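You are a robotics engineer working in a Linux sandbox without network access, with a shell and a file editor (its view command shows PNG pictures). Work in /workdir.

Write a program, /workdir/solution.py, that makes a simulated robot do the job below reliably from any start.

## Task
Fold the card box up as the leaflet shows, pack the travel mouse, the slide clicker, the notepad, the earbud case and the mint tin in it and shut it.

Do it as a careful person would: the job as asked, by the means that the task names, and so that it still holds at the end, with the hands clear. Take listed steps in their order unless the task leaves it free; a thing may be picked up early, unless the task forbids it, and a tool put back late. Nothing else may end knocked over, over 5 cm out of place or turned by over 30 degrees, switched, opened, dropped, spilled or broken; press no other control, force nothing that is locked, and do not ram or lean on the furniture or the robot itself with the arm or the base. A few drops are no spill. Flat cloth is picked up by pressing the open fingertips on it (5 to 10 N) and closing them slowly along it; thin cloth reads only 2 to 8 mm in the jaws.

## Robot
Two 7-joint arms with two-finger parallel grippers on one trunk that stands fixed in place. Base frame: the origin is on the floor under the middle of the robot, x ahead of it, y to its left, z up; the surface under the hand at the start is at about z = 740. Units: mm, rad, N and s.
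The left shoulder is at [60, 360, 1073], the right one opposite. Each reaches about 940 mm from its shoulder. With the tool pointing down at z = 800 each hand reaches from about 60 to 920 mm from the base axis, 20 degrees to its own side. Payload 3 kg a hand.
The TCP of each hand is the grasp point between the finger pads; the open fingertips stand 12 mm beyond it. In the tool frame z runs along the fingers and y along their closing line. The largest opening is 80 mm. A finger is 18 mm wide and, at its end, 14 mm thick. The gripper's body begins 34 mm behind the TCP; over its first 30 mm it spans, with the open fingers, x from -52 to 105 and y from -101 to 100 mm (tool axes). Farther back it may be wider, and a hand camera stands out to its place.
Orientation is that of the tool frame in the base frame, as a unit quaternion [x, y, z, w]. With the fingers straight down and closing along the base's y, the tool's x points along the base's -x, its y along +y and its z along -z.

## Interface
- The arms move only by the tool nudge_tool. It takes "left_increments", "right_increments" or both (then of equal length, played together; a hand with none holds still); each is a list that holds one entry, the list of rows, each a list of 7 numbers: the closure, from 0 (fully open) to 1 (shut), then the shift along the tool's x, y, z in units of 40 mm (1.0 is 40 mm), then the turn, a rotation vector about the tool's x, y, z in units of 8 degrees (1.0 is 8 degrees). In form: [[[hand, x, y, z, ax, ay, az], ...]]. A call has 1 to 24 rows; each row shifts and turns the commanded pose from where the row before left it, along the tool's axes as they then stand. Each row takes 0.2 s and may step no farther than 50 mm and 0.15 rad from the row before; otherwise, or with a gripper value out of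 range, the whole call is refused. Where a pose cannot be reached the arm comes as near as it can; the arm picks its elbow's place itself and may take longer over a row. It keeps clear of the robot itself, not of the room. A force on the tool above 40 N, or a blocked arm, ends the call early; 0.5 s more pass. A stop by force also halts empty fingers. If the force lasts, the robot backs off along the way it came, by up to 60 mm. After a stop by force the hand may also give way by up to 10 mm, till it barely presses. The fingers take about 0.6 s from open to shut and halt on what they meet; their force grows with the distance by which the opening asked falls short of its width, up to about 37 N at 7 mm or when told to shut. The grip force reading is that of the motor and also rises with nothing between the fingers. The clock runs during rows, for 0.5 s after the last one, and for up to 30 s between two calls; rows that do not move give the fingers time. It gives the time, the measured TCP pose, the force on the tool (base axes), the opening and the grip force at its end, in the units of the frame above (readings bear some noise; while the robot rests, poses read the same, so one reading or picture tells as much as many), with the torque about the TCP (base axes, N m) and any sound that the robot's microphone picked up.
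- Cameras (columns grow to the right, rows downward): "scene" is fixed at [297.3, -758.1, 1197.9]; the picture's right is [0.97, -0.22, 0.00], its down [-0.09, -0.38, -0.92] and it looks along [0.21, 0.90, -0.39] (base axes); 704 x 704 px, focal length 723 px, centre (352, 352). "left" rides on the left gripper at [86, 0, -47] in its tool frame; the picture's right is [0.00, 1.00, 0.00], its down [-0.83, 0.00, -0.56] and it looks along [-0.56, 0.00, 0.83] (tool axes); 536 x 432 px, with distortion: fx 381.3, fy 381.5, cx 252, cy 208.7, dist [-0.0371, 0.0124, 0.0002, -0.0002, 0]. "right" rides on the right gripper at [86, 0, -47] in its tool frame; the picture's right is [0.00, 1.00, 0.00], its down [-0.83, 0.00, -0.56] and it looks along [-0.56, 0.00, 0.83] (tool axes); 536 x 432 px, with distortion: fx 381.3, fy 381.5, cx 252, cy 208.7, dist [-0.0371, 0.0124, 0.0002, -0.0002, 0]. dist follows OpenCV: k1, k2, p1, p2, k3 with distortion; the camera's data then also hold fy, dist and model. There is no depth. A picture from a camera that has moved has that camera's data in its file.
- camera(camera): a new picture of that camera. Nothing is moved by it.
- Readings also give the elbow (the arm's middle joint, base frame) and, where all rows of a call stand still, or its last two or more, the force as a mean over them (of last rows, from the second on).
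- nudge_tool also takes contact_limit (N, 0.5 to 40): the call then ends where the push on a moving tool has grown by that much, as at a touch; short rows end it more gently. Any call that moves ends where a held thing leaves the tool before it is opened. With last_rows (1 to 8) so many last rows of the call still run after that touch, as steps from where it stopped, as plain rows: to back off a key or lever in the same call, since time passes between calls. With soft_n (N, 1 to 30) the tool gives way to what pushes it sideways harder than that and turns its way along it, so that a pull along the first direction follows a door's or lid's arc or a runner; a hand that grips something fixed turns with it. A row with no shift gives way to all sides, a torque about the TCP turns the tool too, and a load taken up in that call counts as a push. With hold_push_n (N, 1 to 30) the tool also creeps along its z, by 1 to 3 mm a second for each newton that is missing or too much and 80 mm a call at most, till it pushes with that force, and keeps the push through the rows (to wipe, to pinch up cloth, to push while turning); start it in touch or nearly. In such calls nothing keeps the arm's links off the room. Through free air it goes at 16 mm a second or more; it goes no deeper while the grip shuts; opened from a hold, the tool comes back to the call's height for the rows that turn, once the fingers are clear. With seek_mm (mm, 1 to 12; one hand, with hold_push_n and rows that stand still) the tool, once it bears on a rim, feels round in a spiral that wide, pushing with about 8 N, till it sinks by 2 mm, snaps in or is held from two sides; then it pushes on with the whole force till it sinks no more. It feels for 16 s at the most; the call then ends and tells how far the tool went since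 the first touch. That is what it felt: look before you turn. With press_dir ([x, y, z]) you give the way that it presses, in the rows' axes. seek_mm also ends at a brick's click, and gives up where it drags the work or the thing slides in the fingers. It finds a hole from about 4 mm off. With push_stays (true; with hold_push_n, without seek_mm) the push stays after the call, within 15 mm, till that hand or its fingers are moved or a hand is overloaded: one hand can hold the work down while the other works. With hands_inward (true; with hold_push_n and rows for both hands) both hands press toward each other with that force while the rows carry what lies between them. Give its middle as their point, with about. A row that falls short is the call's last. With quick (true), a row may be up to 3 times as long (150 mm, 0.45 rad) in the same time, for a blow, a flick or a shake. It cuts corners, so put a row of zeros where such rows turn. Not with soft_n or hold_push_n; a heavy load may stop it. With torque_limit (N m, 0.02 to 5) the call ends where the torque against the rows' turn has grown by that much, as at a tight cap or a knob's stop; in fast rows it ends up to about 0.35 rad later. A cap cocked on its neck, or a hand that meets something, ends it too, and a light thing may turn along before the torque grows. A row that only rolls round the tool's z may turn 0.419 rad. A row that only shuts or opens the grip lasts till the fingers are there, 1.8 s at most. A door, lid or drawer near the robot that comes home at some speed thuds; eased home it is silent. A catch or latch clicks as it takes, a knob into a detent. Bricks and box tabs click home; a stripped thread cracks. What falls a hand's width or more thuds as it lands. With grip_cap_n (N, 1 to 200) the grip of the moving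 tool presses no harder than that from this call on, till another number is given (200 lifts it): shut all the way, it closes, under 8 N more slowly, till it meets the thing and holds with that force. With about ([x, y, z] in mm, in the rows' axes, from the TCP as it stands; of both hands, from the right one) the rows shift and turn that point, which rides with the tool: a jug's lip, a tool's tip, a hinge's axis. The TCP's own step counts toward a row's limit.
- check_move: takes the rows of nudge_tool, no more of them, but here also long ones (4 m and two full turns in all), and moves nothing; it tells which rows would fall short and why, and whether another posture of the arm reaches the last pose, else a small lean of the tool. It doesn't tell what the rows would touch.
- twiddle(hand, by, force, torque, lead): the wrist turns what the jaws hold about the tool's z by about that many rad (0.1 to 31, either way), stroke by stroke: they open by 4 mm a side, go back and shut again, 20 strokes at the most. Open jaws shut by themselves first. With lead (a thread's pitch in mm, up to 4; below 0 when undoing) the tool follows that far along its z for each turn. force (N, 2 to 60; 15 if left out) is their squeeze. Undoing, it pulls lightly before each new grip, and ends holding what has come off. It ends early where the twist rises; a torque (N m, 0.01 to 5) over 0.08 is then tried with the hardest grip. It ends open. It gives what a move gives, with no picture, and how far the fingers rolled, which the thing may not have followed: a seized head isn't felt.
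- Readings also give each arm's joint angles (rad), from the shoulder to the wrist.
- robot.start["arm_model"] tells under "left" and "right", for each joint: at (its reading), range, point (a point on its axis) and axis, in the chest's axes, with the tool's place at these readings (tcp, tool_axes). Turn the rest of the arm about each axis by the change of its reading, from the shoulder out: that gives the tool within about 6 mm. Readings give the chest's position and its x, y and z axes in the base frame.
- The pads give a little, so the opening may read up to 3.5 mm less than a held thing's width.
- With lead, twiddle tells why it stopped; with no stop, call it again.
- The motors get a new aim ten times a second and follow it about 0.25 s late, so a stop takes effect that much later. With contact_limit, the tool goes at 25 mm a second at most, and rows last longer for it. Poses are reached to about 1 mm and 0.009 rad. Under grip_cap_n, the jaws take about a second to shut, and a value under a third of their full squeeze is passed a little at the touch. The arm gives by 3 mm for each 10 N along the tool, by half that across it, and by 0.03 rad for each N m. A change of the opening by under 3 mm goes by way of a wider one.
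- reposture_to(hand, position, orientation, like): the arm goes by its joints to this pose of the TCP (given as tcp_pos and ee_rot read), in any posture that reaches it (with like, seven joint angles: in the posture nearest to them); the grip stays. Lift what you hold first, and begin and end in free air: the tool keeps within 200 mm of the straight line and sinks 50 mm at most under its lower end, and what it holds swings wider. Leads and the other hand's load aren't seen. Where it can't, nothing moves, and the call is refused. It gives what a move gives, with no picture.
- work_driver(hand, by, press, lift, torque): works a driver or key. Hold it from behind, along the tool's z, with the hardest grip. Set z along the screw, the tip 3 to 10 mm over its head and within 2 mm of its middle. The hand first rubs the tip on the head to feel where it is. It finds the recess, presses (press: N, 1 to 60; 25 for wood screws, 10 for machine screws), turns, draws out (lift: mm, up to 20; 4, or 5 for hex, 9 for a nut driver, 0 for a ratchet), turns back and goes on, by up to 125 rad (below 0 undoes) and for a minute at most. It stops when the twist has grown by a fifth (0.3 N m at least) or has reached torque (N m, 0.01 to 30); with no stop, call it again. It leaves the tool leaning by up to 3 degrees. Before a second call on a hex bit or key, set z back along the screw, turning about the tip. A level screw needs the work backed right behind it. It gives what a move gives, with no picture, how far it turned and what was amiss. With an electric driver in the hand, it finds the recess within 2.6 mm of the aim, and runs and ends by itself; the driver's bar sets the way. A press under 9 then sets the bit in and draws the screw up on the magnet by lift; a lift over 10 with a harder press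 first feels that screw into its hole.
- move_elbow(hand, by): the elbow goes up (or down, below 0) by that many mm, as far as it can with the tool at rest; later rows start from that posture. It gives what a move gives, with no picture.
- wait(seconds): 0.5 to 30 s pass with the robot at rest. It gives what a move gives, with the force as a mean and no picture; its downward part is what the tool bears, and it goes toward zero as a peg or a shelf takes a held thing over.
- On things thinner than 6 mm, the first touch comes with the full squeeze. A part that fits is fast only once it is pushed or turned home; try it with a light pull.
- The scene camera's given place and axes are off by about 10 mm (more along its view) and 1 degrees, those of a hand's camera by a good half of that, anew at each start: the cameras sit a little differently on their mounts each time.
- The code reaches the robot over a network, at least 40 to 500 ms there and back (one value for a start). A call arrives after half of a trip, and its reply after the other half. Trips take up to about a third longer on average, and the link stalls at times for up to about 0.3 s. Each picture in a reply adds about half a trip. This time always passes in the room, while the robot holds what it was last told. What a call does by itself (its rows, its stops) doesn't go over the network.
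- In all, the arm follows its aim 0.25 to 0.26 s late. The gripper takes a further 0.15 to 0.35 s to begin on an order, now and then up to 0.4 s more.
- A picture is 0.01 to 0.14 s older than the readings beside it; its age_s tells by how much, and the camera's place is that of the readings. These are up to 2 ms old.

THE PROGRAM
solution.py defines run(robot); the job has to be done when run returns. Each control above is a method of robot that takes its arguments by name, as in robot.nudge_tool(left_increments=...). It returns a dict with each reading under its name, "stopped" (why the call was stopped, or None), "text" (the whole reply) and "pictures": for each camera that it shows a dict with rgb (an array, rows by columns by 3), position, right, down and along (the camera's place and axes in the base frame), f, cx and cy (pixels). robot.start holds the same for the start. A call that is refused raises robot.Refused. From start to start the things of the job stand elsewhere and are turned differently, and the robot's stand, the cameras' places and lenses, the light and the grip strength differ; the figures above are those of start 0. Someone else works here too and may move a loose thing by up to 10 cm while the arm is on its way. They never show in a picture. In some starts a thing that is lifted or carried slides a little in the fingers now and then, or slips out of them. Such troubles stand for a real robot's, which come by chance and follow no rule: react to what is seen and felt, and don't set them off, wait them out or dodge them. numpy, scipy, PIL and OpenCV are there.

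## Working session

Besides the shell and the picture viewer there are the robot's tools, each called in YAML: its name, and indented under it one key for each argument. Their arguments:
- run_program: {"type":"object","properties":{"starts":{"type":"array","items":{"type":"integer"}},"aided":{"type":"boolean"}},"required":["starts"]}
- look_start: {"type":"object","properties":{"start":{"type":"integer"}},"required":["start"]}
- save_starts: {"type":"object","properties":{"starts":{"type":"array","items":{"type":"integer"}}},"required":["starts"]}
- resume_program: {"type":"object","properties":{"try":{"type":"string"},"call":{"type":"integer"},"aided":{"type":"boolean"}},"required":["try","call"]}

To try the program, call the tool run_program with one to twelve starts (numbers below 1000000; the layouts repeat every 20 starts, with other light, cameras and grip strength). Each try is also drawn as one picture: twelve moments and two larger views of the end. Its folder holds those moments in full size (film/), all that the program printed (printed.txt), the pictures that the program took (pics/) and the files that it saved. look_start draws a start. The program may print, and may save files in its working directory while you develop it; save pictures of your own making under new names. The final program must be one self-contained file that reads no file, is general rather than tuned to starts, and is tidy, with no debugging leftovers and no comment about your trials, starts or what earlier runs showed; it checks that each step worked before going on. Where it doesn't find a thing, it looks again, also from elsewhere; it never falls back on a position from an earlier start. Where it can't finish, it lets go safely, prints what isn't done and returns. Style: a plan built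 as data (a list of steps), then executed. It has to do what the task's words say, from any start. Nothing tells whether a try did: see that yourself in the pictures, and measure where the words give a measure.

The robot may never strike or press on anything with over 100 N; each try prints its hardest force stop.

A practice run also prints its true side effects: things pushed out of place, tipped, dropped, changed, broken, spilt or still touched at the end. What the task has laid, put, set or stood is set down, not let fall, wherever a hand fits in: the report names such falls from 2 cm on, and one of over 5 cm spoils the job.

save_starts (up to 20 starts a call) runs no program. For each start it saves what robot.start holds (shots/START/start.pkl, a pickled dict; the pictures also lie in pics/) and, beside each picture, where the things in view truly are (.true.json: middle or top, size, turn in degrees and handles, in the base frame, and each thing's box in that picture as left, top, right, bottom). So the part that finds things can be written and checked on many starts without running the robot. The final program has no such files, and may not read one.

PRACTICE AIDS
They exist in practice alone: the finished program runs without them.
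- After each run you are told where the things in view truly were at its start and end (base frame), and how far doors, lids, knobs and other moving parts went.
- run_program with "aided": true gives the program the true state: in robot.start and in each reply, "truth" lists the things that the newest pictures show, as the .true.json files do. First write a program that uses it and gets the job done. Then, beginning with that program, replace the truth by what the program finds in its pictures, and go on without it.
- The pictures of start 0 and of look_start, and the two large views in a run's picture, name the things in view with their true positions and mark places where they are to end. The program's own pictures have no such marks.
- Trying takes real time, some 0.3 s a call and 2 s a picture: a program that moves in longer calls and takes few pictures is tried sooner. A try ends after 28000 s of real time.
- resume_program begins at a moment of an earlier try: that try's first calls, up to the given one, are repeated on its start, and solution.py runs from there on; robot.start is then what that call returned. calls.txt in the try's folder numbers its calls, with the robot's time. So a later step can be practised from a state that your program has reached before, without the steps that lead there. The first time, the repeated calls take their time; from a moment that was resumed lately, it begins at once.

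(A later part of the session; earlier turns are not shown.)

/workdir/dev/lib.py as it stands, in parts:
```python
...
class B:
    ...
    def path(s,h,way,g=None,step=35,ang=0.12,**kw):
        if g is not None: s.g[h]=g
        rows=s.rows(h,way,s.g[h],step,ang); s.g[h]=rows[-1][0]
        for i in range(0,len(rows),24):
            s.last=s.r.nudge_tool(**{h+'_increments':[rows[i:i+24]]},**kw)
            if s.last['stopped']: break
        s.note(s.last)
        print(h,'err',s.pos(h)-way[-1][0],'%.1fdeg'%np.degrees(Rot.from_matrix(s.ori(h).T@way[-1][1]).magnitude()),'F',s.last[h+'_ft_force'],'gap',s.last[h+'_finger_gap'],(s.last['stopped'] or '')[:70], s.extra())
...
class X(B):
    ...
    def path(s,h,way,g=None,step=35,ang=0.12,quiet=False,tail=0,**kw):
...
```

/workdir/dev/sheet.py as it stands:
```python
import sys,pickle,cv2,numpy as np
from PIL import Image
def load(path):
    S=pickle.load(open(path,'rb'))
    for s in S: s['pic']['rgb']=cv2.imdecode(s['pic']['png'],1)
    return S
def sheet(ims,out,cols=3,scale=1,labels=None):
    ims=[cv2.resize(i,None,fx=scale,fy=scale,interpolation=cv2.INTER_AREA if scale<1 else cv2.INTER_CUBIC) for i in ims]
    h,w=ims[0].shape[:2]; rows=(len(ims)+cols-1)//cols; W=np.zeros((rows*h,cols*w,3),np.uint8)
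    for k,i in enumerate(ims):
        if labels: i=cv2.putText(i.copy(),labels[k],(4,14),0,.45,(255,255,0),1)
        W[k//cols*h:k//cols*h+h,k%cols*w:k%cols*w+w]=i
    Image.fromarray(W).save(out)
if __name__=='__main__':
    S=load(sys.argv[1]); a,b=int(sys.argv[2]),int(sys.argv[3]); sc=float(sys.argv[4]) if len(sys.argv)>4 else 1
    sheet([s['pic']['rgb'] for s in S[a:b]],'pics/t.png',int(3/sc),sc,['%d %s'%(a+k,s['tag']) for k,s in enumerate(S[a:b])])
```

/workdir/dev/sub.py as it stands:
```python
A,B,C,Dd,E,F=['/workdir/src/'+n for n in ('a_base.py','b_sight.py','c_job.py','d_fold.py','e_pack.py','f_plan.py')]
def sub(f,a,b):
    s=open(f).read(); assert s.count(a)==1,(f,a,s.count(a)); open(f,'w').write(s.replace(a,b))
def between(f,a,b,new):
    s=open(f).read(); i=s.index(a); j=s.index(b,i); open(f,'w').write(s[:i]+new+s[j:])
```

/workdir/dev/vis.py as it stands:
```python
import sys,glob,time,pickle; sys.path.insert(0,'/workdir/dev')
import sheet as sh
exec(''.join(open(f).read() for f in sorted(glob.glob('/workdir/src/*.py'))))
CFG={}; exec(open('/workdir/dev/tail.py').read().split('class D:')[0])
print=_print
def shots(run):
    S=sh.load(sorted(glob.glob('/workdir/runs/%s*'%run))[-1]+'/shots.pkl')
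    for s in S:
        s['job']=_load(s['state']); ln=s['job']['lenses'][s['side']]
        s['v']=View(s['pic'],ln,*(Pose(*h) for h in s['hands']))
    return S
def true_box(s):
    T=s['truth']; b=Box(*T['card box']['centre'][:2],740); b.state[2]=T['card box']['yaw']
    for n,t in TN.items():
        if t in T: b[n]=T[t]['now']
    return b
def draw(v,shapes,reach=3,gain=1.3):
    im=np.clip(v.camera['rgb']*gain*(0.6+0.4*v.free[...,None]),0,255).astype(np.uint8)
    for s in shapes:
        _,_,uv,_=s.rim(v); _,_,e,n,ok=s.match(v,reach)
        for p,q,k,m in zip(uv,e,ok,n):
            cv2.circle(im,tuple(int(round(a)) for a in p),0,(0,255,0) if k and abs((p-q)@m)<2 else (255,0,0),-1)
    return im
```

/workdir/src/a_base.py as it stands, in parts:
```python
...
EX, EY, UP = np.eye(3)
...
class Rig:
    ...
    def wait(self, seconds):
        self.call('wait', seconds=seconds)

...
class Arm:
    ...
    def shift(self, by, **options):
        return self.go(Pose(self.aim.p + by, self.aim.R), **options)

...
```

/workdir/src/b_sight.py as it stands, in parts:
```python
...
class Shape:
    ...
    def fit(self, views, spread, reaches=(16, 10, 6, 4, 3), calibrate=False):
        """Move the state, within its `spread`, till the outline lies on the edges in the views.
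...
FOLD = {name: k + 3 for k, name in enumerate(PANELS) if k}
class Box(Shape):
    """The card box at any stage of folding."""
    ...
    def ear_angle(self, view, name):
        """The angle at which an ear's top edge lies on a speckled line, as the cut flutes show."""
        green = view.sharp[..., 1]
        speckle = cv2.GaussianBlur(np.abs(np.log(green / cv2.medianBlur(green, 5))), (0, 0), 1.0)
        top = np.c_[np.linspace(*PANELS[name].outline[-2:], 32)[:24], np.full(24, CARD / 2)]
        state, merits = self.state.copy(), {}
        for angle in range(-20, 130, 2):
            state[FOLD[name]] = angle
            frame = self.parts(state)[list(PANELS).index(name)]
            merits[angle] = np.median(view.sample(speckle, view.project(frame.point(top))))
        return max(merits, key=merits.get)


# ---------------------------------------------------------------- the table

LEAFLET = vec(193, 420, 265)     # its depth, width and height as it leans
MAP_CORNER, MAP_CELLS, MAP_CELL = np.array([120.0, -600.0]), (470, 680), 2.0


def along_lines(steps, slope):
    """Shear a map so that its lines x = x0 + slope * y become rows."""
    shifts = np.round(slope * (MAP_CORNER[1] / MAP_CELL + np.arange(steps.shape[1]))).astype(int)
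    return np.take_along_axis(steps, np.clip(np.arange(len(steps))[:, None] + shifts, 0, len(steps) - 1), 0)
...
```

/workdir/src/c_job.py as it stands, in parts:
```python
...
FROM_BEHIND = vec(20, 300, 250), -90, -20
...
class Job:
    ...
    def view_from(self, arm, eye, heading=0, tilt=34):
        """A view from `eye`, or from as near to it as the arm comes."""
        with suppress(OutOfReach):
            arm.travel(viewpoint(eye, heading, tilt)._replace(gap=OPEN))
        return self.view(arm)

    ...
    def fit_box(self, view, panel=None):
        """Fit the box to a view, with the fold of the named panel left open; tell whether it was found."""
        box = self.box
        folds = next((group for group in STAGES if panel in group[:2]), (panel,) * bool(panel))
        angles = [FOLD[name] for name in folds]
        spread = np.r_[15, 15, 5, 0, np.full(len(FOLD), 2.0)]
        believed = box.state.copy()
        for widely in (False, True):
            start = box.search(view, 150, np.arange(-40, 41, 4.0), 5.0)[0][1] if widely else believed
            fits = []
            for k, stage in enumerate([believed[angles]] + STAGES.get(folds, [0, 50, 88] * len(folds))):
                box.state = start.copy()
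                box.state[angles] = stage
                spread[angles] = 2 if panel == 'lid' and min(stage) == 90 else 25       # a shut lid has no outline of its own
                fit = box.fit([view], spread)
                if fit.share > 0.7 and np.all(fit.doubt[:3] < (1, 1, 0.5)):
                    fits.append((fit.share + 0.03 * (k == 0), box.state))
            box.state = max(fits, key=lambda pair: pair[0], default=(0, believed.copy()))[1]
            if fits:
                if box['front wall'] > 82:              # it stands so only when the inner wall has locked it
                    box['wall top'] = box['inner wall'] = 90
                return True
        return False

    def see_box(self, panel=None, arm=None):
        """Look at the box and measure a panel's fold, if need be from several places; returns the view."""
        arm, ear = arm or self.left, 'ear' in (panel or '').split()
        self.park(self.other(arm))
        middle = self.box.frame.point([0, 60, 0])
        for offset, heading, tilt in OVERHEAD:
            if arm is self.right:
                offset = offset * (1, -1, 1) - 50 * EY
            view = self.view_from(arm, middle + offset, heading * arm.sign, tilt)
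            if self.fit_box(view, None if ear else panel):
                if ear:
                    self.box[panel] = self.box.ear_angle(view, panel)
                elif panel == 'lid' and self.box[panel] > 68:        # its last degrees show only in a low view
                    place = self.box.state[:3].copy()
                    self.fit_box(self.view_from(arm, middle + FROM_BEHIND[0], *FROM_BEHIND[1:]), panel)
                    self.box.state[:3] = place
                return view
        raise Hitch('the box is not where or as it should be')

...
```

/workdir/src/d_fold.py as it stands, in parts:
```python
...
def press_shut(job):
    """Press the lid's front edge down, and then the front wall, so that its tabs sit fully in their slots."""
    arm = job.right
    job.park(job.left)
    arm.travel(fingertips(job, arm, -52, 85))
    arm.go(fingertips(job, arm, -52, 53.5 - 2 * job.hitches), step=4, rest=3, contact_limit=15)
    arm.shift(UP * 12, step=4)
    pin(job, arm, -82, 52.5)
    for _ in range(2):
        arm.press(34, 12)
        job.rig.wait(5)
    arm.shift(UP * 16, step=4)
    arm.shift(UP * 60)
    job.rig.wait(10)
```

```bash
cd /workdir; for s in 33 21 29 25 31; do echo == $s; awk '/^22 /{f=1} f' runs/080_start$s/dev.txt | grep -v '^    \.' | cut -c1-170 | head -30; done
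```

```text
== 33
22 shut the lid call 510 t=1055 box [462  39  -1]
  see#51  0.95 0.80 0.95 0.63 0.50 0.76 0.76 moved [-1  1  0] bw=35 (37) | 
  see#52  0.93 0.53 0.60 0.42 0.42 0.94 0.93 moved [-3  3 -1] ERR [-0.5  3.4 -0.5] l=89 (90) | 
  see#53  0.98 0.69 0.52 0.54 0.47 0.98 0.98 moved [ 1 -1  0] ERR [ 0.5  2.3 -0.3] l=92 (90) | 
23 press the lid and the front home call 548 t=1128 box [458  43  -2]
  see#54  0.97 0.55 0.63 0.45 0.44 0.95 0.96 moved [4 1 0] ERR [ 3.   3.9 -0.4] l=87 (93) | wt89 iw91 l93 lf86
  see#55  0.94 0.68 0.67 0.54 0.46 0.95 0.95 moved [ 1 -2  0] ERR [ 3.7  2.3 -0.4] l=84 (93) | 
HITCH 569 []
press the lid and the front home: the lid stands at only 84 degrees
  see#56  0.83 0.53 0.63 0.46 0.45 0.96 0.96 moved [ 1 -1  0] ERR [ 3.9  3.2 -0.4] l=89 (93) | 
  see#57  0.93 0.65 0.50 0.51 0.47 0.93 0.92 moved [ 0 -1  0] ERR [ 4.4  2.6 -0.3] l=79 (93) | 
23 press the lid and the front home call 575 t=1197 box [464  44  -1]
  see#58  0.96 0.55 0.63 0.41 0.45 0.95 0.96 moved [3 5 0] ERR [ 4.9  6.8 -0.1] l=70 (93) | 
  see#59  0.94 0.65 0.59 0.55 0.58 0.94 0.94 moved [-1 -3  0] ERR [ 4.4  3.6 -0.2] l=78 (93) | 
HITCH 597 []
press the lid and the front home: the lid stands at only 78 degrees
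  see#60  0.97 0.53 0.63 0.46 0.45 0.96 0.96 moved [ 0 -1  0] ERR [ 5.1  6.  -0.1] l=70 (93) | 
  see#61  0.92 0.63 0.65 0.52 0.63 0.93 0.92 moved [ 0 -3  0] ERR [ 4.9  3.1 -0.1] l=74 (93) | 
22 shut the lid call 603 t=1266 box [467  48  -1]
  see#62  0.96 0.53 0.62 0.46 0.47 0.96 0.96 moved [0 0 0] ERR [ 5.2  6.5 -0.1] bw=110 (87) | 
  see#63  0.97 0.57 0.65 0.48 0.48 0.98 0.97 moved [-2  2 -2] ERR [-0.1  2.6  0.2] l=89 (92) | 
  see#64  0.96 0.70 0.59 0.53 0.48 0.95 0.97 moved [0 0 0] ERR [0.3 2.6 0.2] l=93 (92) | 
23 press the lid and the front home call 638 t=1335 box [465  51  -3]
  see#65  0.98 0.57 0.65 0.47 0.42 0.98 0.98 moved [4 1 0] ERR [2.9 3.3 0.1] l=88 (94) | l94 lf84
  see#66  0.94 0.68 0.63 0.54 0.60 0.94 0.95 moved [0 0 0] ERR [3.3 3.1 0.2] l=80 (94) | 
HITCH 658 []
press the lid and the front home: the lid stands at only 80 degrees
  see#67  0.78 0.56 0.63 0.46 0.40 0.96 0.96 moved [1 0 0] ERR [3.6 3.5 0.2] l=89 (94) | 
  see#68  0.95 0.68 0.64 0.52 0.58 0.95 0.94 moved [ 0 -1  0] ERR [3.6 2.5 0.1] l=80 (94) | 
23 press the lid and the front home call 664 t=1403 box [470  51  -3]
== 21
22 shut the lid call 480 t=978 box [412   8  -1]
  see#47  0.96 0.63 0.96 0.48 0.59 0.76 0.76 moved [1 1 0] bw=33 (36) | 
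  see#48  0.97 0.57 0.57 0.48 0.48 0.98 0.97 moved [ 1  3 -1] ERR [-0.4  3.1  0.1] l=90 (91) | 
  see#49  0.93 0.67 0.48 0.49 0.47 0.93 0.92 moved [1 0 0] ERR [0.8 3.3 0.2] l=93 (91) | 
23 press the lid and the front home call 517 t=1050 box [415  11  -2]
  see#50  0.97 0.57 0.65 0.46 0.49 0.98 0.98 moved [4 1 0] ERR [3.5 3.7 0.1] l=88 (93) | wt89 iw91 l93 lf86
  see#51  0.90 0.62 0.61 0.60 0.49 0.91 0.91 moved [ 0 -1  0] ERR [4.  2.8 0. ] l=83 (93) | 
HITCH 537 []
press the lid and the front home: the lid stands at only 83 degrees
  see#52  0.80 0.53 0.63 0.45 0.59 0.95 0.96 moved [1 0 0] ERR [4.5 3.7 0.2] l=89 (93) | 
  see#53  0.92 0.63 0.65 0.49 0.45 0.93 0.91 moved [ 0 -1  0] ERR [4.7 2.8 0. ] l=80 (93) | 
23 press the lid and the front home call 543 t=1118 box [420  12  -2]
  see#54  0.95 0.55 0.63 0.47 0.59 0.96 0.96 moved [2 4 0] ERR [5.7 6.3 0.3] l=69 (93) | 
  see#55  0.92 0.59 0.44 0.48 0.46 0.92 0.91 moved [-1 -4  0] ERR [5.1 2.3 0.2] l=77 (93) | 
HITCH 563 []
press the lid and the front home: the lid stands at only 77 degrees
  see#56  0.96 0.50 0.63 0.47 0.41 0.96 0.95 moved [0 0 0] ERR [6.  5.9 0.3] l=70 (93) | 
  see#57  0.92 0.61 0.44 0.47 0.44 0.91 0.91 moved [-1 -3  0] ERR [4.9 2.6 0.3] l=76 (93) | 
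23 press the lid and the front home call 569 t=1186 box [422  15  -2]
  see#58  0.97 0.53 0.62 0.45 0.49 0.96 0.96 moved [0 0 0] ERR [ 5.3  6.3 -0.7] l=70 (93) | 
  see#59  0.92 0.62 0.66 0.49 0.48 0.93 0.92 moved [ 0 -4  0] ERR [ 5.   2.7 -0.7] l=74 (93) | 
HITCH 591 []
press the lid and the front home: the lid stands at only 74 degrees
  see#60  0.96 0.52 0.63 0.44 0.45 0.95 0.96 moved [0 0 0] ERR [ 5.5  6.2 -0.7] l=70 (93) | 
  see#61  0.91 0.59 0.40 0.49 0.45 0.91 0.91 moved [-1 -4  0] ERR [ 4.6  2.7 -0.7] l=76 (93) | 
23 press the lid and the front home call 597 t=1258 box [423  15  -2]
  see#62  0.96 0.52 0.63 0.45 0.45 0.95 0.95 moved [1 1 0] ERR [ 5.6  6.6 -0.7] l=70 (94) | 
  see#63  0.94 0.63 0.54 0.49 0.48 0.95 0.93 moved [-1 -4  0] ERR [ 4.4  2.8 -0.6] l=77 (94) | 
HITCH 618 []
press the lid and the front home: the lid stands at only 77 degrees
== 29
22 shut the lid call 570 t=1190 box [463 132  -1]
  see#66  0.93 0.61 0.93 0.49 0.53 0.78 0.78 moved [ 0 -2  0] bw=37 (36) | 
  see#67  0.97 0.56 0.65 0.46 0.44 0.96 0.97 moved [0 2 0] ERR [ 0.4  3.1 -0.5] l=90 (91) | 
  see#68  0.93 0.67 0.65 0.53 0.49 0.93 0.94 moved [ 1 -1  0] l=95 (91) | 
23 press the lid and the front home call 607 t=1265 box [462 132  -1]
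  see#69  0.97 0.56 0.64 0.48 0.41 0.97 0.97 moved [4 1 0] ERR [ 4.3  2.8 -0.6] l=88 (92) | wt89 iw92 lf86
  see#70  0.91 0.65 0.66 0.50 0.51 0.92 0.92 moved [ 0 -2  0] ERR [ 4.4  0.6 -0.7] l=83 (92) | 
HITCH 630 []
press the lid and the front home: the lid stands at only 83 degrees
  see#71  0.90 0.54 0.62 0.45 0.46 0.96 0.96 moved [1 0 0] ERR [ 5.   2.7 -0.4] l=89 (92) | 
  see#72  0.90 0.61 0.63 0.49 0.63 0.91 0.91 moved [-1 -2  0] ERR [ 4.4  1.1 -0.7] l=83 (92) | 
23 press the lid and the front home call 637 t=1338 box [467 133   0]
  see#73  0.92 0.54 0.62 0.39 0.40 0.95 0.95 moved [1 0 0] ERR [ 5.   2.9 -0.4] l=89 (93) | 
  see#74  0.92 0.64 0.64 0.49 0.47 0.92 0.92 moved [-1 -2  0] ERR [ 3.9  1.2 -0.6] l=82 (93) | 
HITCH 659 []
press the lid and the front home: the lid stands at only 82 degrees
  see#75  0.91 0.55 0.63 0.40 0.46 0.95 0.96 moved [0 0 0] ERR [ 5.2  2.7 -0.4] l=89 (93) | 
  see#76  0.92 0.64 0.61 0.45 0.46 0.93 0.92 moved [-1 -2  0] ERR [ 4.3  0.9 -0.6] l=81 (93) | 
23 press the lid and the front home call 665 t=1409 box [468 133   0]
  see#77  0.92 0.55 0.63 0.43 0.46 0.96 0.95 moved [1 1 0] ERR [4.7 2.5 0.4] l=89 (95) | l95 lf84
  see#78  0.94 0.67 0.67 0.51 0.56 0.94 0.94 moved [-1 -2  0] ERR [4.2 0.5 0.3] l=84 (95) | 
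HITCH 686 []
press the lid and the front home: the lid stands at only 84 degrees
  see#79  0.92 0.54 0.62 0.45 0.40 0.95 0.95 moved [0 0 0] ERR [4.6 2.1 0.3] l=89 (95) | 
  see#80  0.96 0.68 0.67 0.65 0.49 0.95 0.93 moved [-2 -1  0] ERR [3.  1.1 0.3] l=97 (95) | 
UNDONE []
end t=1482 real 1128 table 740.1 FW90 wt90 iw91 bw88 l95 lf84 ns89 nfe90 nbe89 nw88 fs90 ffe90 fbe89 fw89
== 25
22 shut the lid call 524 t=1063 box [401 154   0]
  see#50  0.99 0.99 0.99 0.50 0.45 0.77 0.77 moved [-2  1  0] bw=34 (36) | 
  see#51 FAILED 0.93 0.52 0.58 0.44 0.45 0.59 0.93 0.93 0.52 0.58 0.45 0.42 0.59 0.93 moved [0 0 0] ERR [2.9 3.2 1.3] l=90 (82) | bw86 lf92
  see#52  0.98 0.53 0.49 0.71 0.66 0.97 0.98 moved [-3 -1 -1] l=85 (82) | 
  see#53  1.00 0.28 0.34 0.56 0.78 1.00 0.57 moved [0 0 0] ERR [0.5 2.2 0.8] l=76 (82) | 
23 press the lid and the front home call 564 t=1137 box [396 154   0]
  see#54  0.86 0.57 0.62 0.47 0.46 0.98 0.98 moved [ 1 -3 -1] ERR [-1.   5.   0.1] l=80 (93) | wt90 iw91 l93 lf86
  see#55  0.99 0.69 0.65 0.51 0.52 0.99 1.00 moved [ 1 -2  0] ERR [-0.2  2.6  0.3] l=96 (93) | 
UNDONE []
end t=1202 real 960 table 740.1 FW90 wt90 iw91 bw87 l93 lf86 ns89 nfe90 nbe89 nw89 fs89 ffe90 fbe89 fw93
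== 31
22 shut the lid call 558 t=1180 box [510   3  -1]
  see#57  0.94 0.83 0.94 0.18 0.54 0.76 0.75 moved [1 1 0] bw=36 (38) | 
  see#58  0.91 0.47 0.54 0.43 0.55 0.93 0.91 moved [-3  2 -1] ERR [-0.9  3.4 -0.1] l=90 (90) | 
  see#59  0.95 0.66 0.64 0.54 0.52 0.96 0.95 moved [ 1 -1  0] ERR [ 0.5  2.6 -0.1] l=94 (90) | 
23 press the lid and the front home call 595 t=1254 box [508   5  -1]
  see#60  0.97 0.50 0.61 0.42 0.41 0.95 0.95 moved [5 0 0] ERR [ 3.1  3.9 -0.3] l=88 (92) | wt88 iw92 l92 lf86
  see#61  0.91 0.64 0.63 0.68 0.73 0.91 0.91 moved [ 1 -1  0] ERR [ 3.6  2.8 -0.3] l=85 (92) | 
UNDONE []
end t=1316 real 1012 table 740.2 FW90 wt88 iw92 bw87 l92 lf86 ns89 nfe90 nbe89 nw93 fs89 ffe90 fbe89 fw90
```

```bash
cd /workdir; for s in 31 34 25 26 29 42 52 39 33 21 30 36; do echo == $s; grep -B3 -A4 HITCH runs/080_start$s/dev.txt | grep -v '^    \.' | grep -A1 -B1 'HITCH' | grep -v '^--' | cut -c1-200 | head -18; done
```

```text
== 31
  see#15  0.97 moved [ 2  2 -1] | 
HITCH 82 [('lift_near_side', 1086), ('clasp', 1055)]
raise the near side: the near side is not between the fingers
  see#18  0.97 moved [3 0 0] | 
HITCH 111 [('lift_near_side', 1086), ('clasp', 1055)]
raise the near side: the near side is not between the fingers
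   ! 323 roll_front:1231 row 3 (right hand): the force on the tool passed its limit at 41
HITCH 323 [('roll_front', 1231), ('press', 276), ('shift', 215)]
roll the inner wall in: stopped in row 3 (right hand): the force on the tool passed its limit at 41 N (the readings are from after the stop); the commanded pose is now the measured one
  see#37  0.98 0.87 0.98 0.98 moved [ 5 -3 -2] nw=81 (79) | wt85 iw94 nw79
HITCH 403 []
set the near wing square: the near wing stands at only 81 degrees
== 34
  see#31  0.94 0.83 0.82 0.94 moved [ 3  1 -1] ERR [-0.7  2.2 -0.7] nw=87 (86) | wt86 iw93 nw86
HITCH 327 []
set the near wing square: the near wing stands at only 87 degrees
  thing#54 mint tin  1.00 moved [-0.4  1.  -0.2] err [-0.9  1. ] tilt 0 z 749.0
HITCH 480 [('pack', 1573), ('pick_up', 1492)]
pack the mint tin: the hand has met something on its way to the mint tin
== 25
  see#12  0.82 moved [4 5 0] | 
HITCH 53 [('lift_near_side', 1086), ('clasp', 1055)]
raise the near side: the near side is not between the fingers
   ! 251 lift_front:1192  (row 1: the arm would meet the other arm; short by 5.0 mm and 0.017 rad)
HITCH 251 [('lift_front', 1192), ('go', 212), ('play', 179)]
raise the front wall: a pose is out of reach
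== 26
  see#22  0.82 moved [ 1  2 -1] | 
HITCH 96 [('lift_near_side', 1086), ('clasp', 1055)]
raise the near side: the near side is not between the fingers
  see#47  0.91 0.80 0.91 0.91 moved [ 4  1 -1] nw=86 (85) | wt87 iw92 nw85
HITCH 436 []
set the near wing square: the near wing stands at only 86 degrees
  see#49  0.91 0.78 0.80 0.91 moved [ 0 -3  0] nw=50 (94) | nw94
HITCH 455 []
set the near wing square: the near wing stands at only 50 degrees
   ! 509 pick_up:1495 row 5 (right hand): the held thing left the tool; the commanded 
HITCH 510 [('pack', 1573), ('pick_up', 1496), ('check_grip', 1503)]
pack the travel mouse: the travel mouse is not in the jaws
  thing#59 slide clicker  0.83 moved [ 2.3 -0.4 -0. ] err [1.3 1.1] tilt 0 z 749.0
HITCH 552 [('pack', 1573), ('pick_up', 1492)]
pack the slide clicker: the hand has met something on its way to the slide clicker
  thing#61 slide clicker  0.78 moved [0.7 0.8 0.2] err [2.  1.9] tilt 0 z 749.0
HITCH 564 [('pack', 1573), ('pick_up', 1492)]
pack the slide clicker: the hand has met something on its way to the slide clicker
== 29
   ! 309 roll_front:1231 row 3 (right hand): the force on the tool passed its limit at 42
HITCH 309 [('roll_front', 1231), ('press', 276), ('shift', 215)]
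roll the inner wall in: stopped in row 3 (right hand): the force on the tool passed its limit at 42 N (the readings are from after the stop); the commanded pose is now the measured one
  thing#52 notepad FAILED 0.19 moved [0. 0. 0.] err [0.9 0.7] tilt 0 z 750.0
HITCH 502 [('pack', 1573), ('pick_up', 1487)]
pack the notepad: the notepad was not within the grasp
  see#70  0.91 0.65 0.66 0.50 0.51 0.92 0.92 moved [ 0 -2  0] ERR [ 4.4  0.6 -0.7] l=83 (92) | 
HITCH 630 []
press the lid and the front home: the lid stands at only 83 degrees
  see#74  0.92 0.64 0.64 0.49 0.47 0.92 0.92 moved [-1 -2  0] ERR [ 3.9  1.2 -0.6] l=82 (93) | 
HITCH 659 []
press the lid and the front home: the lid stands at only 82 degrees
  see#78  0.94 0.67 0.67 0.51 0.56 0.94 0.94 moved [-1 -2  0] ERR [4.2 0.5 0.3] l=84 (95) | 
HITCH 686 []
press the lid and the front home: the lid stands at only 84 degrees
== 42
  see#14  0.93 moved [ 2  3 -1] | 
HITCH 82 [('lift_near_side', 1086), ('clasp', 1055)]
raise the near side: the near side is not between the fingers
  see#32  0.98 0.86 0.85 0.98 moved [ 3  0 -1] nw=87 (86) | wt88 iw92 nw86
HITCH 368 []
set the near wing square: the near wing stands at only 87 degrees
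   ! 466 carry_low:1528 row 11 (right hand): the held thing left the tool; the commanded
HITCH 467 [('pack', 1578), ('check_grip', 1503)]
pack the slide clicker: the slide clicker is not in the jaws
  thing#44 slide clicker  0.89 moved [-2.7 -0.9  0.5] err [-0.4 -0.4] tilt 0 z 749.0
HITCH 481 [('pack', 1573), ('pick_up', 1494), ('check_grip', 1503)]
pack the slide clicker: the slide clicker is not in the jaws
   ! 526 draw_clear:1452 row 2 (right hand): the force on the tool passed its limit at 40
HITCH 526 [('pack', 1573), ('pick_up', 1478), ('draw_clear', 1781)]
pack the notepad: stopped in row 2 (right hand): the force on the tool passed its limit at 40 N (the readings are from after the stop); the commanded pose is now the measured one
== 52
   ! 247 lift_front:1192  (row 1: the arm would meet the other arm; short by 14.0 mm and 0.087 rad)
HITCH 247 [('lift_front', 1192), ('go', 212), ('play', 179)]
raise the front wall: a pose is out of reach
== 39
   ! 252 roll_front:1220 row 3 (right hand): the force on the tool passed its limit at 40
HITCH 252 [('roll_front', 1220), ('go', 212), ('play', 169)]
roll the inner wall in: stopped in row 3 (right hand): the force on the tool passed its limit at 40 N (the readings are from after the stop); the commanded pose is now the measured one
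   ! 268 roll_front:1220 row 3 (right hand): the force on the tool passed its limit at 43
HITCH 268 [('roll_front', 1220), ('go', 212), ('play', 169)]
roll the inner wall in: stopped in row 3 (right hand): the force on the tool passed its limit at 43 N (the readings are from after the stop); the commanded pose is now the measured one
  see#32  0.98 0.86 0.86 0.98 moved [ 6 -1 -2] nw=81 (80) | wt87 iw92 nw80
HITCH 385 []
set the near wing square: the near wing stands at only 81 degrees
== 33
  see#30  0.98 0.87 0.92 0.98 moved [ 3  0 -1] nw=84 (83) | wt87 iw92 nw83
HITCH 327 []
set the near wing square: the near wing stands at only 84 degrees
   ! 394 pick_up:1495 row 5 (right hand): the held thing left the tool; the commanded 
HITCH 395 [('pack', 1573), ('pick_up', 1496), ('check_grip', 1503)]
pack the travel mouse: the travel mouse is not in the jaws
  see#55  0.94 0.68 0.67 0.54 0.46 0.95 0.95 moved [ 1 -2  0] ERR [ 3.7  2.3 -0.4] l=84 (93) | 
HITCH 569 []
press the lid and the front home: the lid stands at only 84 degrees
  see#59  0.94 0.65 0.59 0.55 0.58 0.94 0.94 moved [-1 -3  0] ERR [ 4.4  3.6 -0.2] l=78 (93) | 
HITCH 597 []
press the lid and the front home: the lid stands at only 78 degrees
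  see#66  0.94 0.68 0.63 0.54 0.60 0.94 0.95 moved [0 0 0] ERR [3.3 3.1 0.2] l=80 (94) | 
HITCH 658 []
press the lid and the front home: the lid stands at only 80 degrees
  see#70  0.95 0.64 0.64 0.54 0.58 0.94 0.94 moved [ 0 -3  0] ERR [4.4 2.5 0.2] l=75 (94) | 
HITCH 687 []
press the lid and the front home: the lid stands at only 75 degrees
== 21
  see#51  0.90 0.62 0.61 0.60 0.49 0.91 0.91 moved [ 0 -1  0] ERR [4.  2.8 0. ] l=83 (93) | 
HITCH 537 []
press the lid and the front home: the lid stands at only 83 degrees
  see#55  0.92 0.59 0.44 0.48 0.46 0.92 0.91 moved [-1 -4  0] ERR [5.1 2.3 0.2] l=77 (93) | 
HITCH 563 []
press the lid and the front home: the lid stands at only 77 degrees
  see#59  0.92 0.62 0.66 0.49 0.48 0.93 0.92 moved [ 0 -4  0] ERR [ 5.   2.7 -0.7] l=74 (93) | 
HITCH 591 []
press the lid and the front home: the lid stands at only 74 degrees
  see#63  0.94 0.63 0.54 0.49 0.48 0.95 0.93 moved [-1 -4  0] ERR [ 4.4  2.8 -0.6] l=77 (94) | 
HITCH 618 []
press the lid and the front home: the lid stands at only 77 degrees
  see#67  0.93 0.63 0.49 0.44 0.41 0.95 0.93 moved [-1 -4  0] ERR [ 5.2  3.3 -0.6] l=77 (95) | 
HITCH 644 []
press the lid and the front home: the lid stands at only 77 degrees
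== 30
== 36
   ! 431 pick_up:1495 row 5 (right hand): the held thing left the tool; the commanded 
HITCH 432 [('pack', 1573), ('pick_up', 1496), ('check_grip', 1503)]
pack the slide clicker: the slide clicker is not in the jaws
  thing#43 notepad  1.00 moved [-0.6 -0.   0. ] err [-1.  -0.9] tilt 0 z 750.0
HITCH 464 [('pack', 1573), ('pick_up', 1492)]
pack the notepad: the hand has met something on its way to the notepad
  thing#45 notepad  0.86 moved [-69.6 -15.9  92.5] err [-1.5 -0.8] tilt 0 z 750.0
HITCH 472 [('pack', 1573), ('pick_up', 1478), ('draw_clear', 1781)]
pack the notepad: the hand cannot get at the notepad
19 pack the notepad call 477 t=1081 box [412 -13   0]
HITCH 478 [('pack', 1573), ('pick_up', 1478), ('draw_clear', 1781)]
pack the notepad: the hand cannot get at the notepad
19 pack the notepad call 481 t=1090 box [412 -13   0]
HITCH 482 [('pack', 1573), ('pick_up', 1478), ('draw_clear', 1781)]
pack the notepad: the hand cannot get at the notepad
19 pack the notepad call 485 t=1100 box [412 -13   0]
HITCH 486 [('pack', 1573), ('pick_up', 1478), ('draw_clear', 1781)]
pack the notepad: the hand cannot get at the notepad
```

```bash
cd /workdir; cat > /tmp/t3.py <<'EOF'
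import sys; sys.path.insert(0,'/workdir/dev')
from vis import *
np.set_printoptions(precision=1,suppress=True,linewidth=200)
S=shots('080_start21'); ims=[];lab=[]
for i in (48,49,50,51):
    s=S[i]; job=object.__new__(Job); job.__dict__.update(s['job'])
    print(i,'before',job.box.state)
    job.fit_box(s['v'],'lid'); print('   after',job.box.state); b=true_box(s); print('   true',b.state)
    ims+=[draw(s['v'],[job.box])]; lab+=['%d fit'%i]
    ims+=[draw(s['v'],[b])]; lab+=['%d true'%i]
print(list(FOLD))
sh.sheet(ims,'/tmp/a.png',4,0.9,lab)
EOF
python3 /tmp/t3.py
```

```text
48 before [413.2   8.3  -1.  740.2  90.   90.   90.   90.   90.   90.   90.   90.   90.   90.   90.   90.   90.   90. ]
   after [414.6  11.1  -1.9 740.2  87.   90.   90.   90.9  89.5  90.   89.5  90.   89.4  90.   89.6  90.   89.1  90. ]
   true [415.    8.   -2.  740.   89.5  80.4  98.7  88.   90.9  88.7  89.1  89.6  89.4  91.4  89.1  89.6  89.4  91.1]
49 before [414.6  11.1  -1.9 740.2  87.   90.   90.   90.9  89.5  90.   89.5  90.   89.4  90.   89.6  90.   89.1  90. ]
   after [415.8  11.3  -1.8 740.2  89.3  90.   90.   84.   93.1  52.1  89.1  90.   89.4  90.   91.1  90.   88.9  90. ]
   true [415.    8.   -2.  740.   89.5  80.4  98.7  88.   90.9  88.7  89.1  89.6  89.4  91.4  89.1  89.6  89.4  91.1]
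50 before [414.6  11.1  -1.9 740.2  89.3  90.   90.   84.   93.1  52.1  89.1  90.   89.4  90.   91.1  90.   88.9  90. ]
   after [418.5  11.7  -1.9 740.2  86.6  90.   90.   90.9  87.7  49.   85.7  90.   89.5  90.   93.7  90.   88.7  90. ]
   true [415.    8.   -2.  740.   89.5  89.3  91.3  87.4  92.6  85.6  89.1  89.6  89.4  91.4  89.2  89.6  89.4  91.1]
51 before [418.5  11.7  -1.9 740.2  86.6  90.   90.   90.9  87.7  49.   85.7  90.   89.5  90.   93.7  90.   88.7  90. ]
   after [419.   10.8  -2.  740.2  88.1  90.   90.   95.7  83.1  29.9  84.8  89.9  89.6  90.   94.1  90.   88.3  90. ]
   true [415.    8.   -2.  740.   89.5  89.3  91.3  87.4  92.6  85.6  89.1  89.6  89.4  91.4  89.2  89.6  89.4  91.1]
['front wall', 'wall top', 'inner wall', 'back wall', 'lid', 'lid flap', 'near side', 'near front ear', 'near back ear', 'near wing', 'far side', 'far front ear', 'far back ear', 'far wing']
```

View /tmp/a.png

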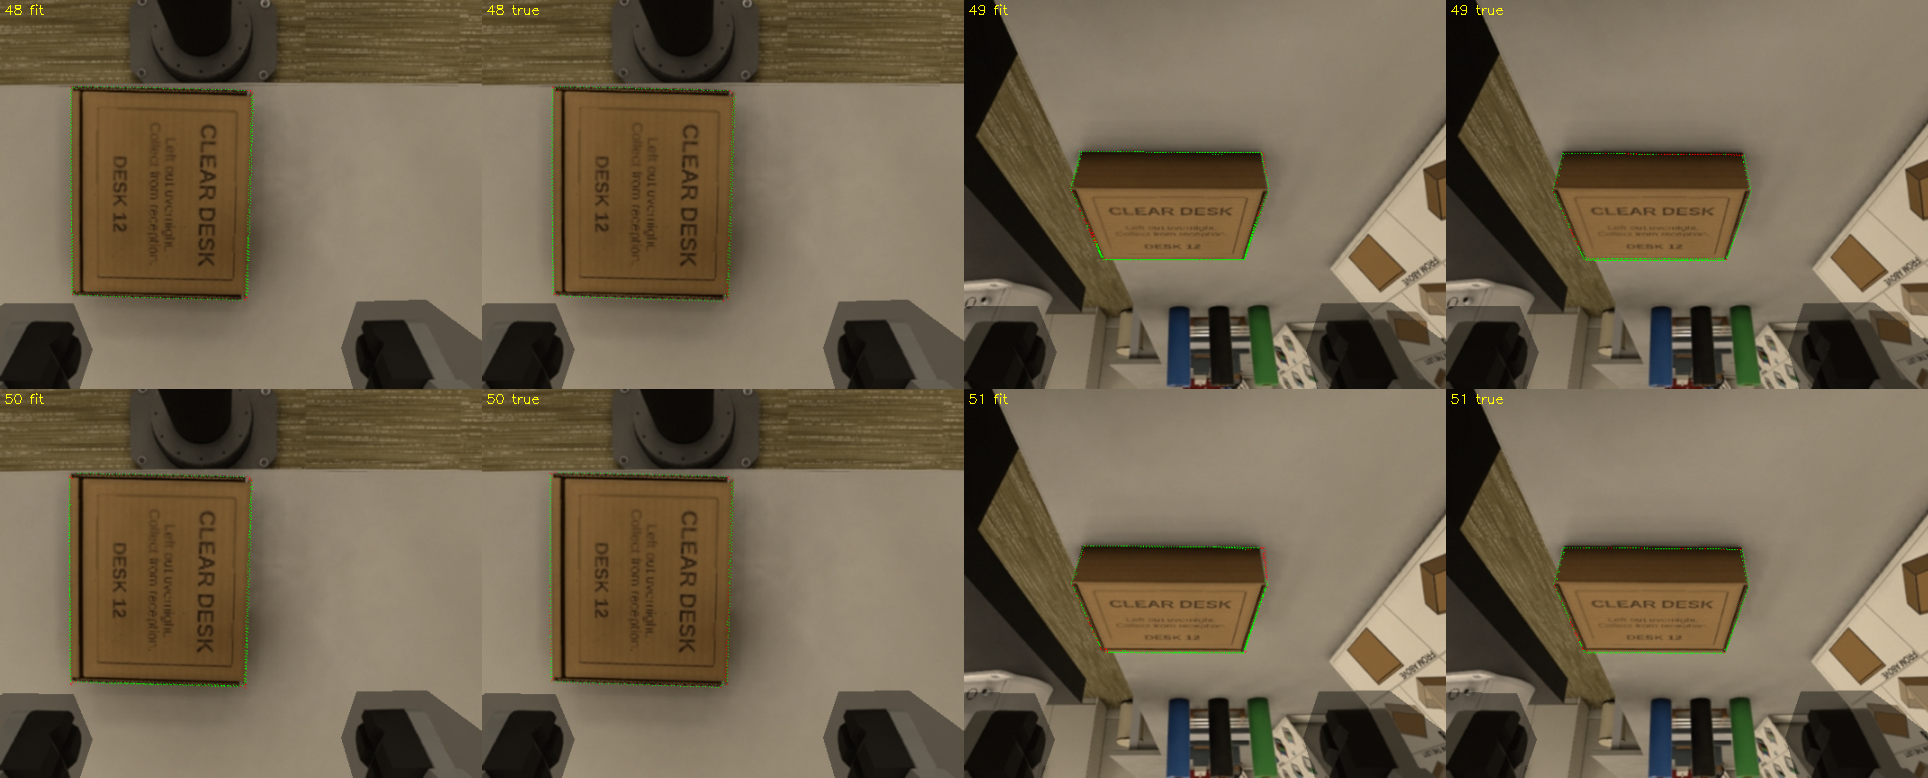

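```bash
cd /workdir; cat > /tmp/e1.py <<'EOF'
exec(open('/workdir/dev/sub.py').read())
sub(C,"""                    place = self.box.state[:3].copy()
                    self.fit_box(self.view_from(arm, middle + FROM_BEHIND[0], *FROM_BEHIND[1:]), panel)
                    self.box.state[:3] = place
""","""                    self.box[panel] = self.box.lid_angle(self.view_from(arm, middle + FROM_BEHIND[0], *FROM_BEHIND[1:]))
""")
sub(C,"panel == 'lid' and min(stage) == 90 else 25","panel == 'lid' and min(stage) > 85 else 25")
sub(B,"""        return max(merits, key=merits.get)

""","""        return max(merits, key=merits.get)

    def lid_angle(self, view):
        \"\"\"The angle of a lid that is nearly shut, with every other fold taken as square.\"\"\"
        shut, fits = Box(0, 0, 0), []
        spread = np.r_[5, 5, 2, 0, [25 * (name == 'lid') for name in FOLD]]
        for angle in (74, 82, 90):
            shut.state = np.r_[self.state[:4], [angle if name == 'lid' else 90 for name in FOLD]]
            fits.append((shut.fit([view], spread).share, shut['lid']))
        return max(fits)[1]

""")
sub(Dd,"""    arm.shift(UP * 60)
    job.rig.wait(10)""","""    arm.shift(UP * 60)
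    job.rig.wait(10)
    for name in FOLD:
        job.box[name] = 90""")
EOF
python3 /tmp/e1.py; cat > /tmp/t4.py <<'EOF'
import sys; sys.path.insert(0,'/workdir/dev')
from vis import *
from multiprocessing import Pool
np.set_printoptions(precision=1,suppress=True,linewidth=200)
def one(run):
    S=shots(run); out=[]; job=None
    for i,s in enumerate(S):
        k=int(s['tag'].split('/')[0])
        if k<22 or s['side']!='left': continue
        b=true_box(s)
        if b['lid']<60: continue
        behind=s['pic']['along'][2]>-0.8
        if job is None: job=object.__new__(Job); job.__dict__.update(s['job'])
        if behind:
            a=job.box.lid_angle(s['v']); job.box['lid']=a; out.append('B%.0f(%.0f)'%(a,b['lid']+b['back wall']-90))
        else:
            for n in FOLD: job.box[n]=90
            ok=job.fit_box(s['v'],'lid'); out.append('|%s%.0f e%s'%('' if ok else 'FAIL',job.box['lid'],','.join('%.0f'%x for x in (job.box.state[:3]-b.state[:3]))))
    return run+' '+' '.join(out)
runs=['080_start%d'%k for k in (33,31,34,25,29,30,21,42,52,39)]+['079_start15','075_start15']
with Pool(6) as p:
    for r in p.map(one,runs): print(r)
EOF
nproc; python3 /tmp/t4.py
```

```text
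2
080_start33 |89 e-1,3,-1 B87(87) |81 e-2,4,-0 B90(90) |80 e-2,3,-0 B90(90) |81 e-1,4,-0 B90(90) |90 e-0,4,-0 B90(90) |90 e-0,4,-0 |89 e-0,3,0 B90(90) |89 e-0,3,0 B90(92) |90 e-0,4,0 B90(92) |89 e-0,3,0 B90(92) |90 e-0,3,0 B90(92) |90 e-0,3,0 B90(92)
080_start31 |90 e-1,3,-0 B90(88) |81 e-2,4,-0 B90(90)
080_start34 |90 e0,4,-0 B90(88) |90 e-0,3,-0 B90(90)
080_start25 |FAIL90 e3,3,1 |85 e0,2,1 B78(78) |90 e-0,4,0 B90(90)
080_start29 |90 e0,3,-1 B90(89) |90 e1,3,-0 B90(90) |90 e1,3,-0 B90(90) |90 e1,3,-0 B90(90) |90 e1,3,-0 B90(90) |90 e0,2,0 B90(92) |90 e1,2,0 B90(92)
080_start30 |80 e-1,3,-0 B90(88) |89 e-0,3,-0 B90(90)
080_start21 |90 e-0,3,0 B90(89) |90 e0,4,0 B90(90) |90 e-0,4,0 B90(90) |90 e-0,3,0 B90(90) |90 e0,3,0 B90(90) |90 e-0,4,-1 B90(90) |90 e-0,4,-1 B90(90) |90 e-0,4,-1 B90(92) |90 e-0,4,-1 B90(92) |90 e1,4,-1 B90(92)
080_start42 |82 e-1,4,0 B90(88) |80 e-1,3,0 B90(90)
080_start52 |90 e-0,2,-0 B90(90) |89 e-0,2,-0 B90(90)
080_start39 |74 e-1,3,0 B90(88) |89 e-1,4,0 B90(89)
079_start15 |81 e-2,2,-1 B90(90) |90 e-0,3,-1 B90(90)
075_start15 B90(92) B90(92)
```

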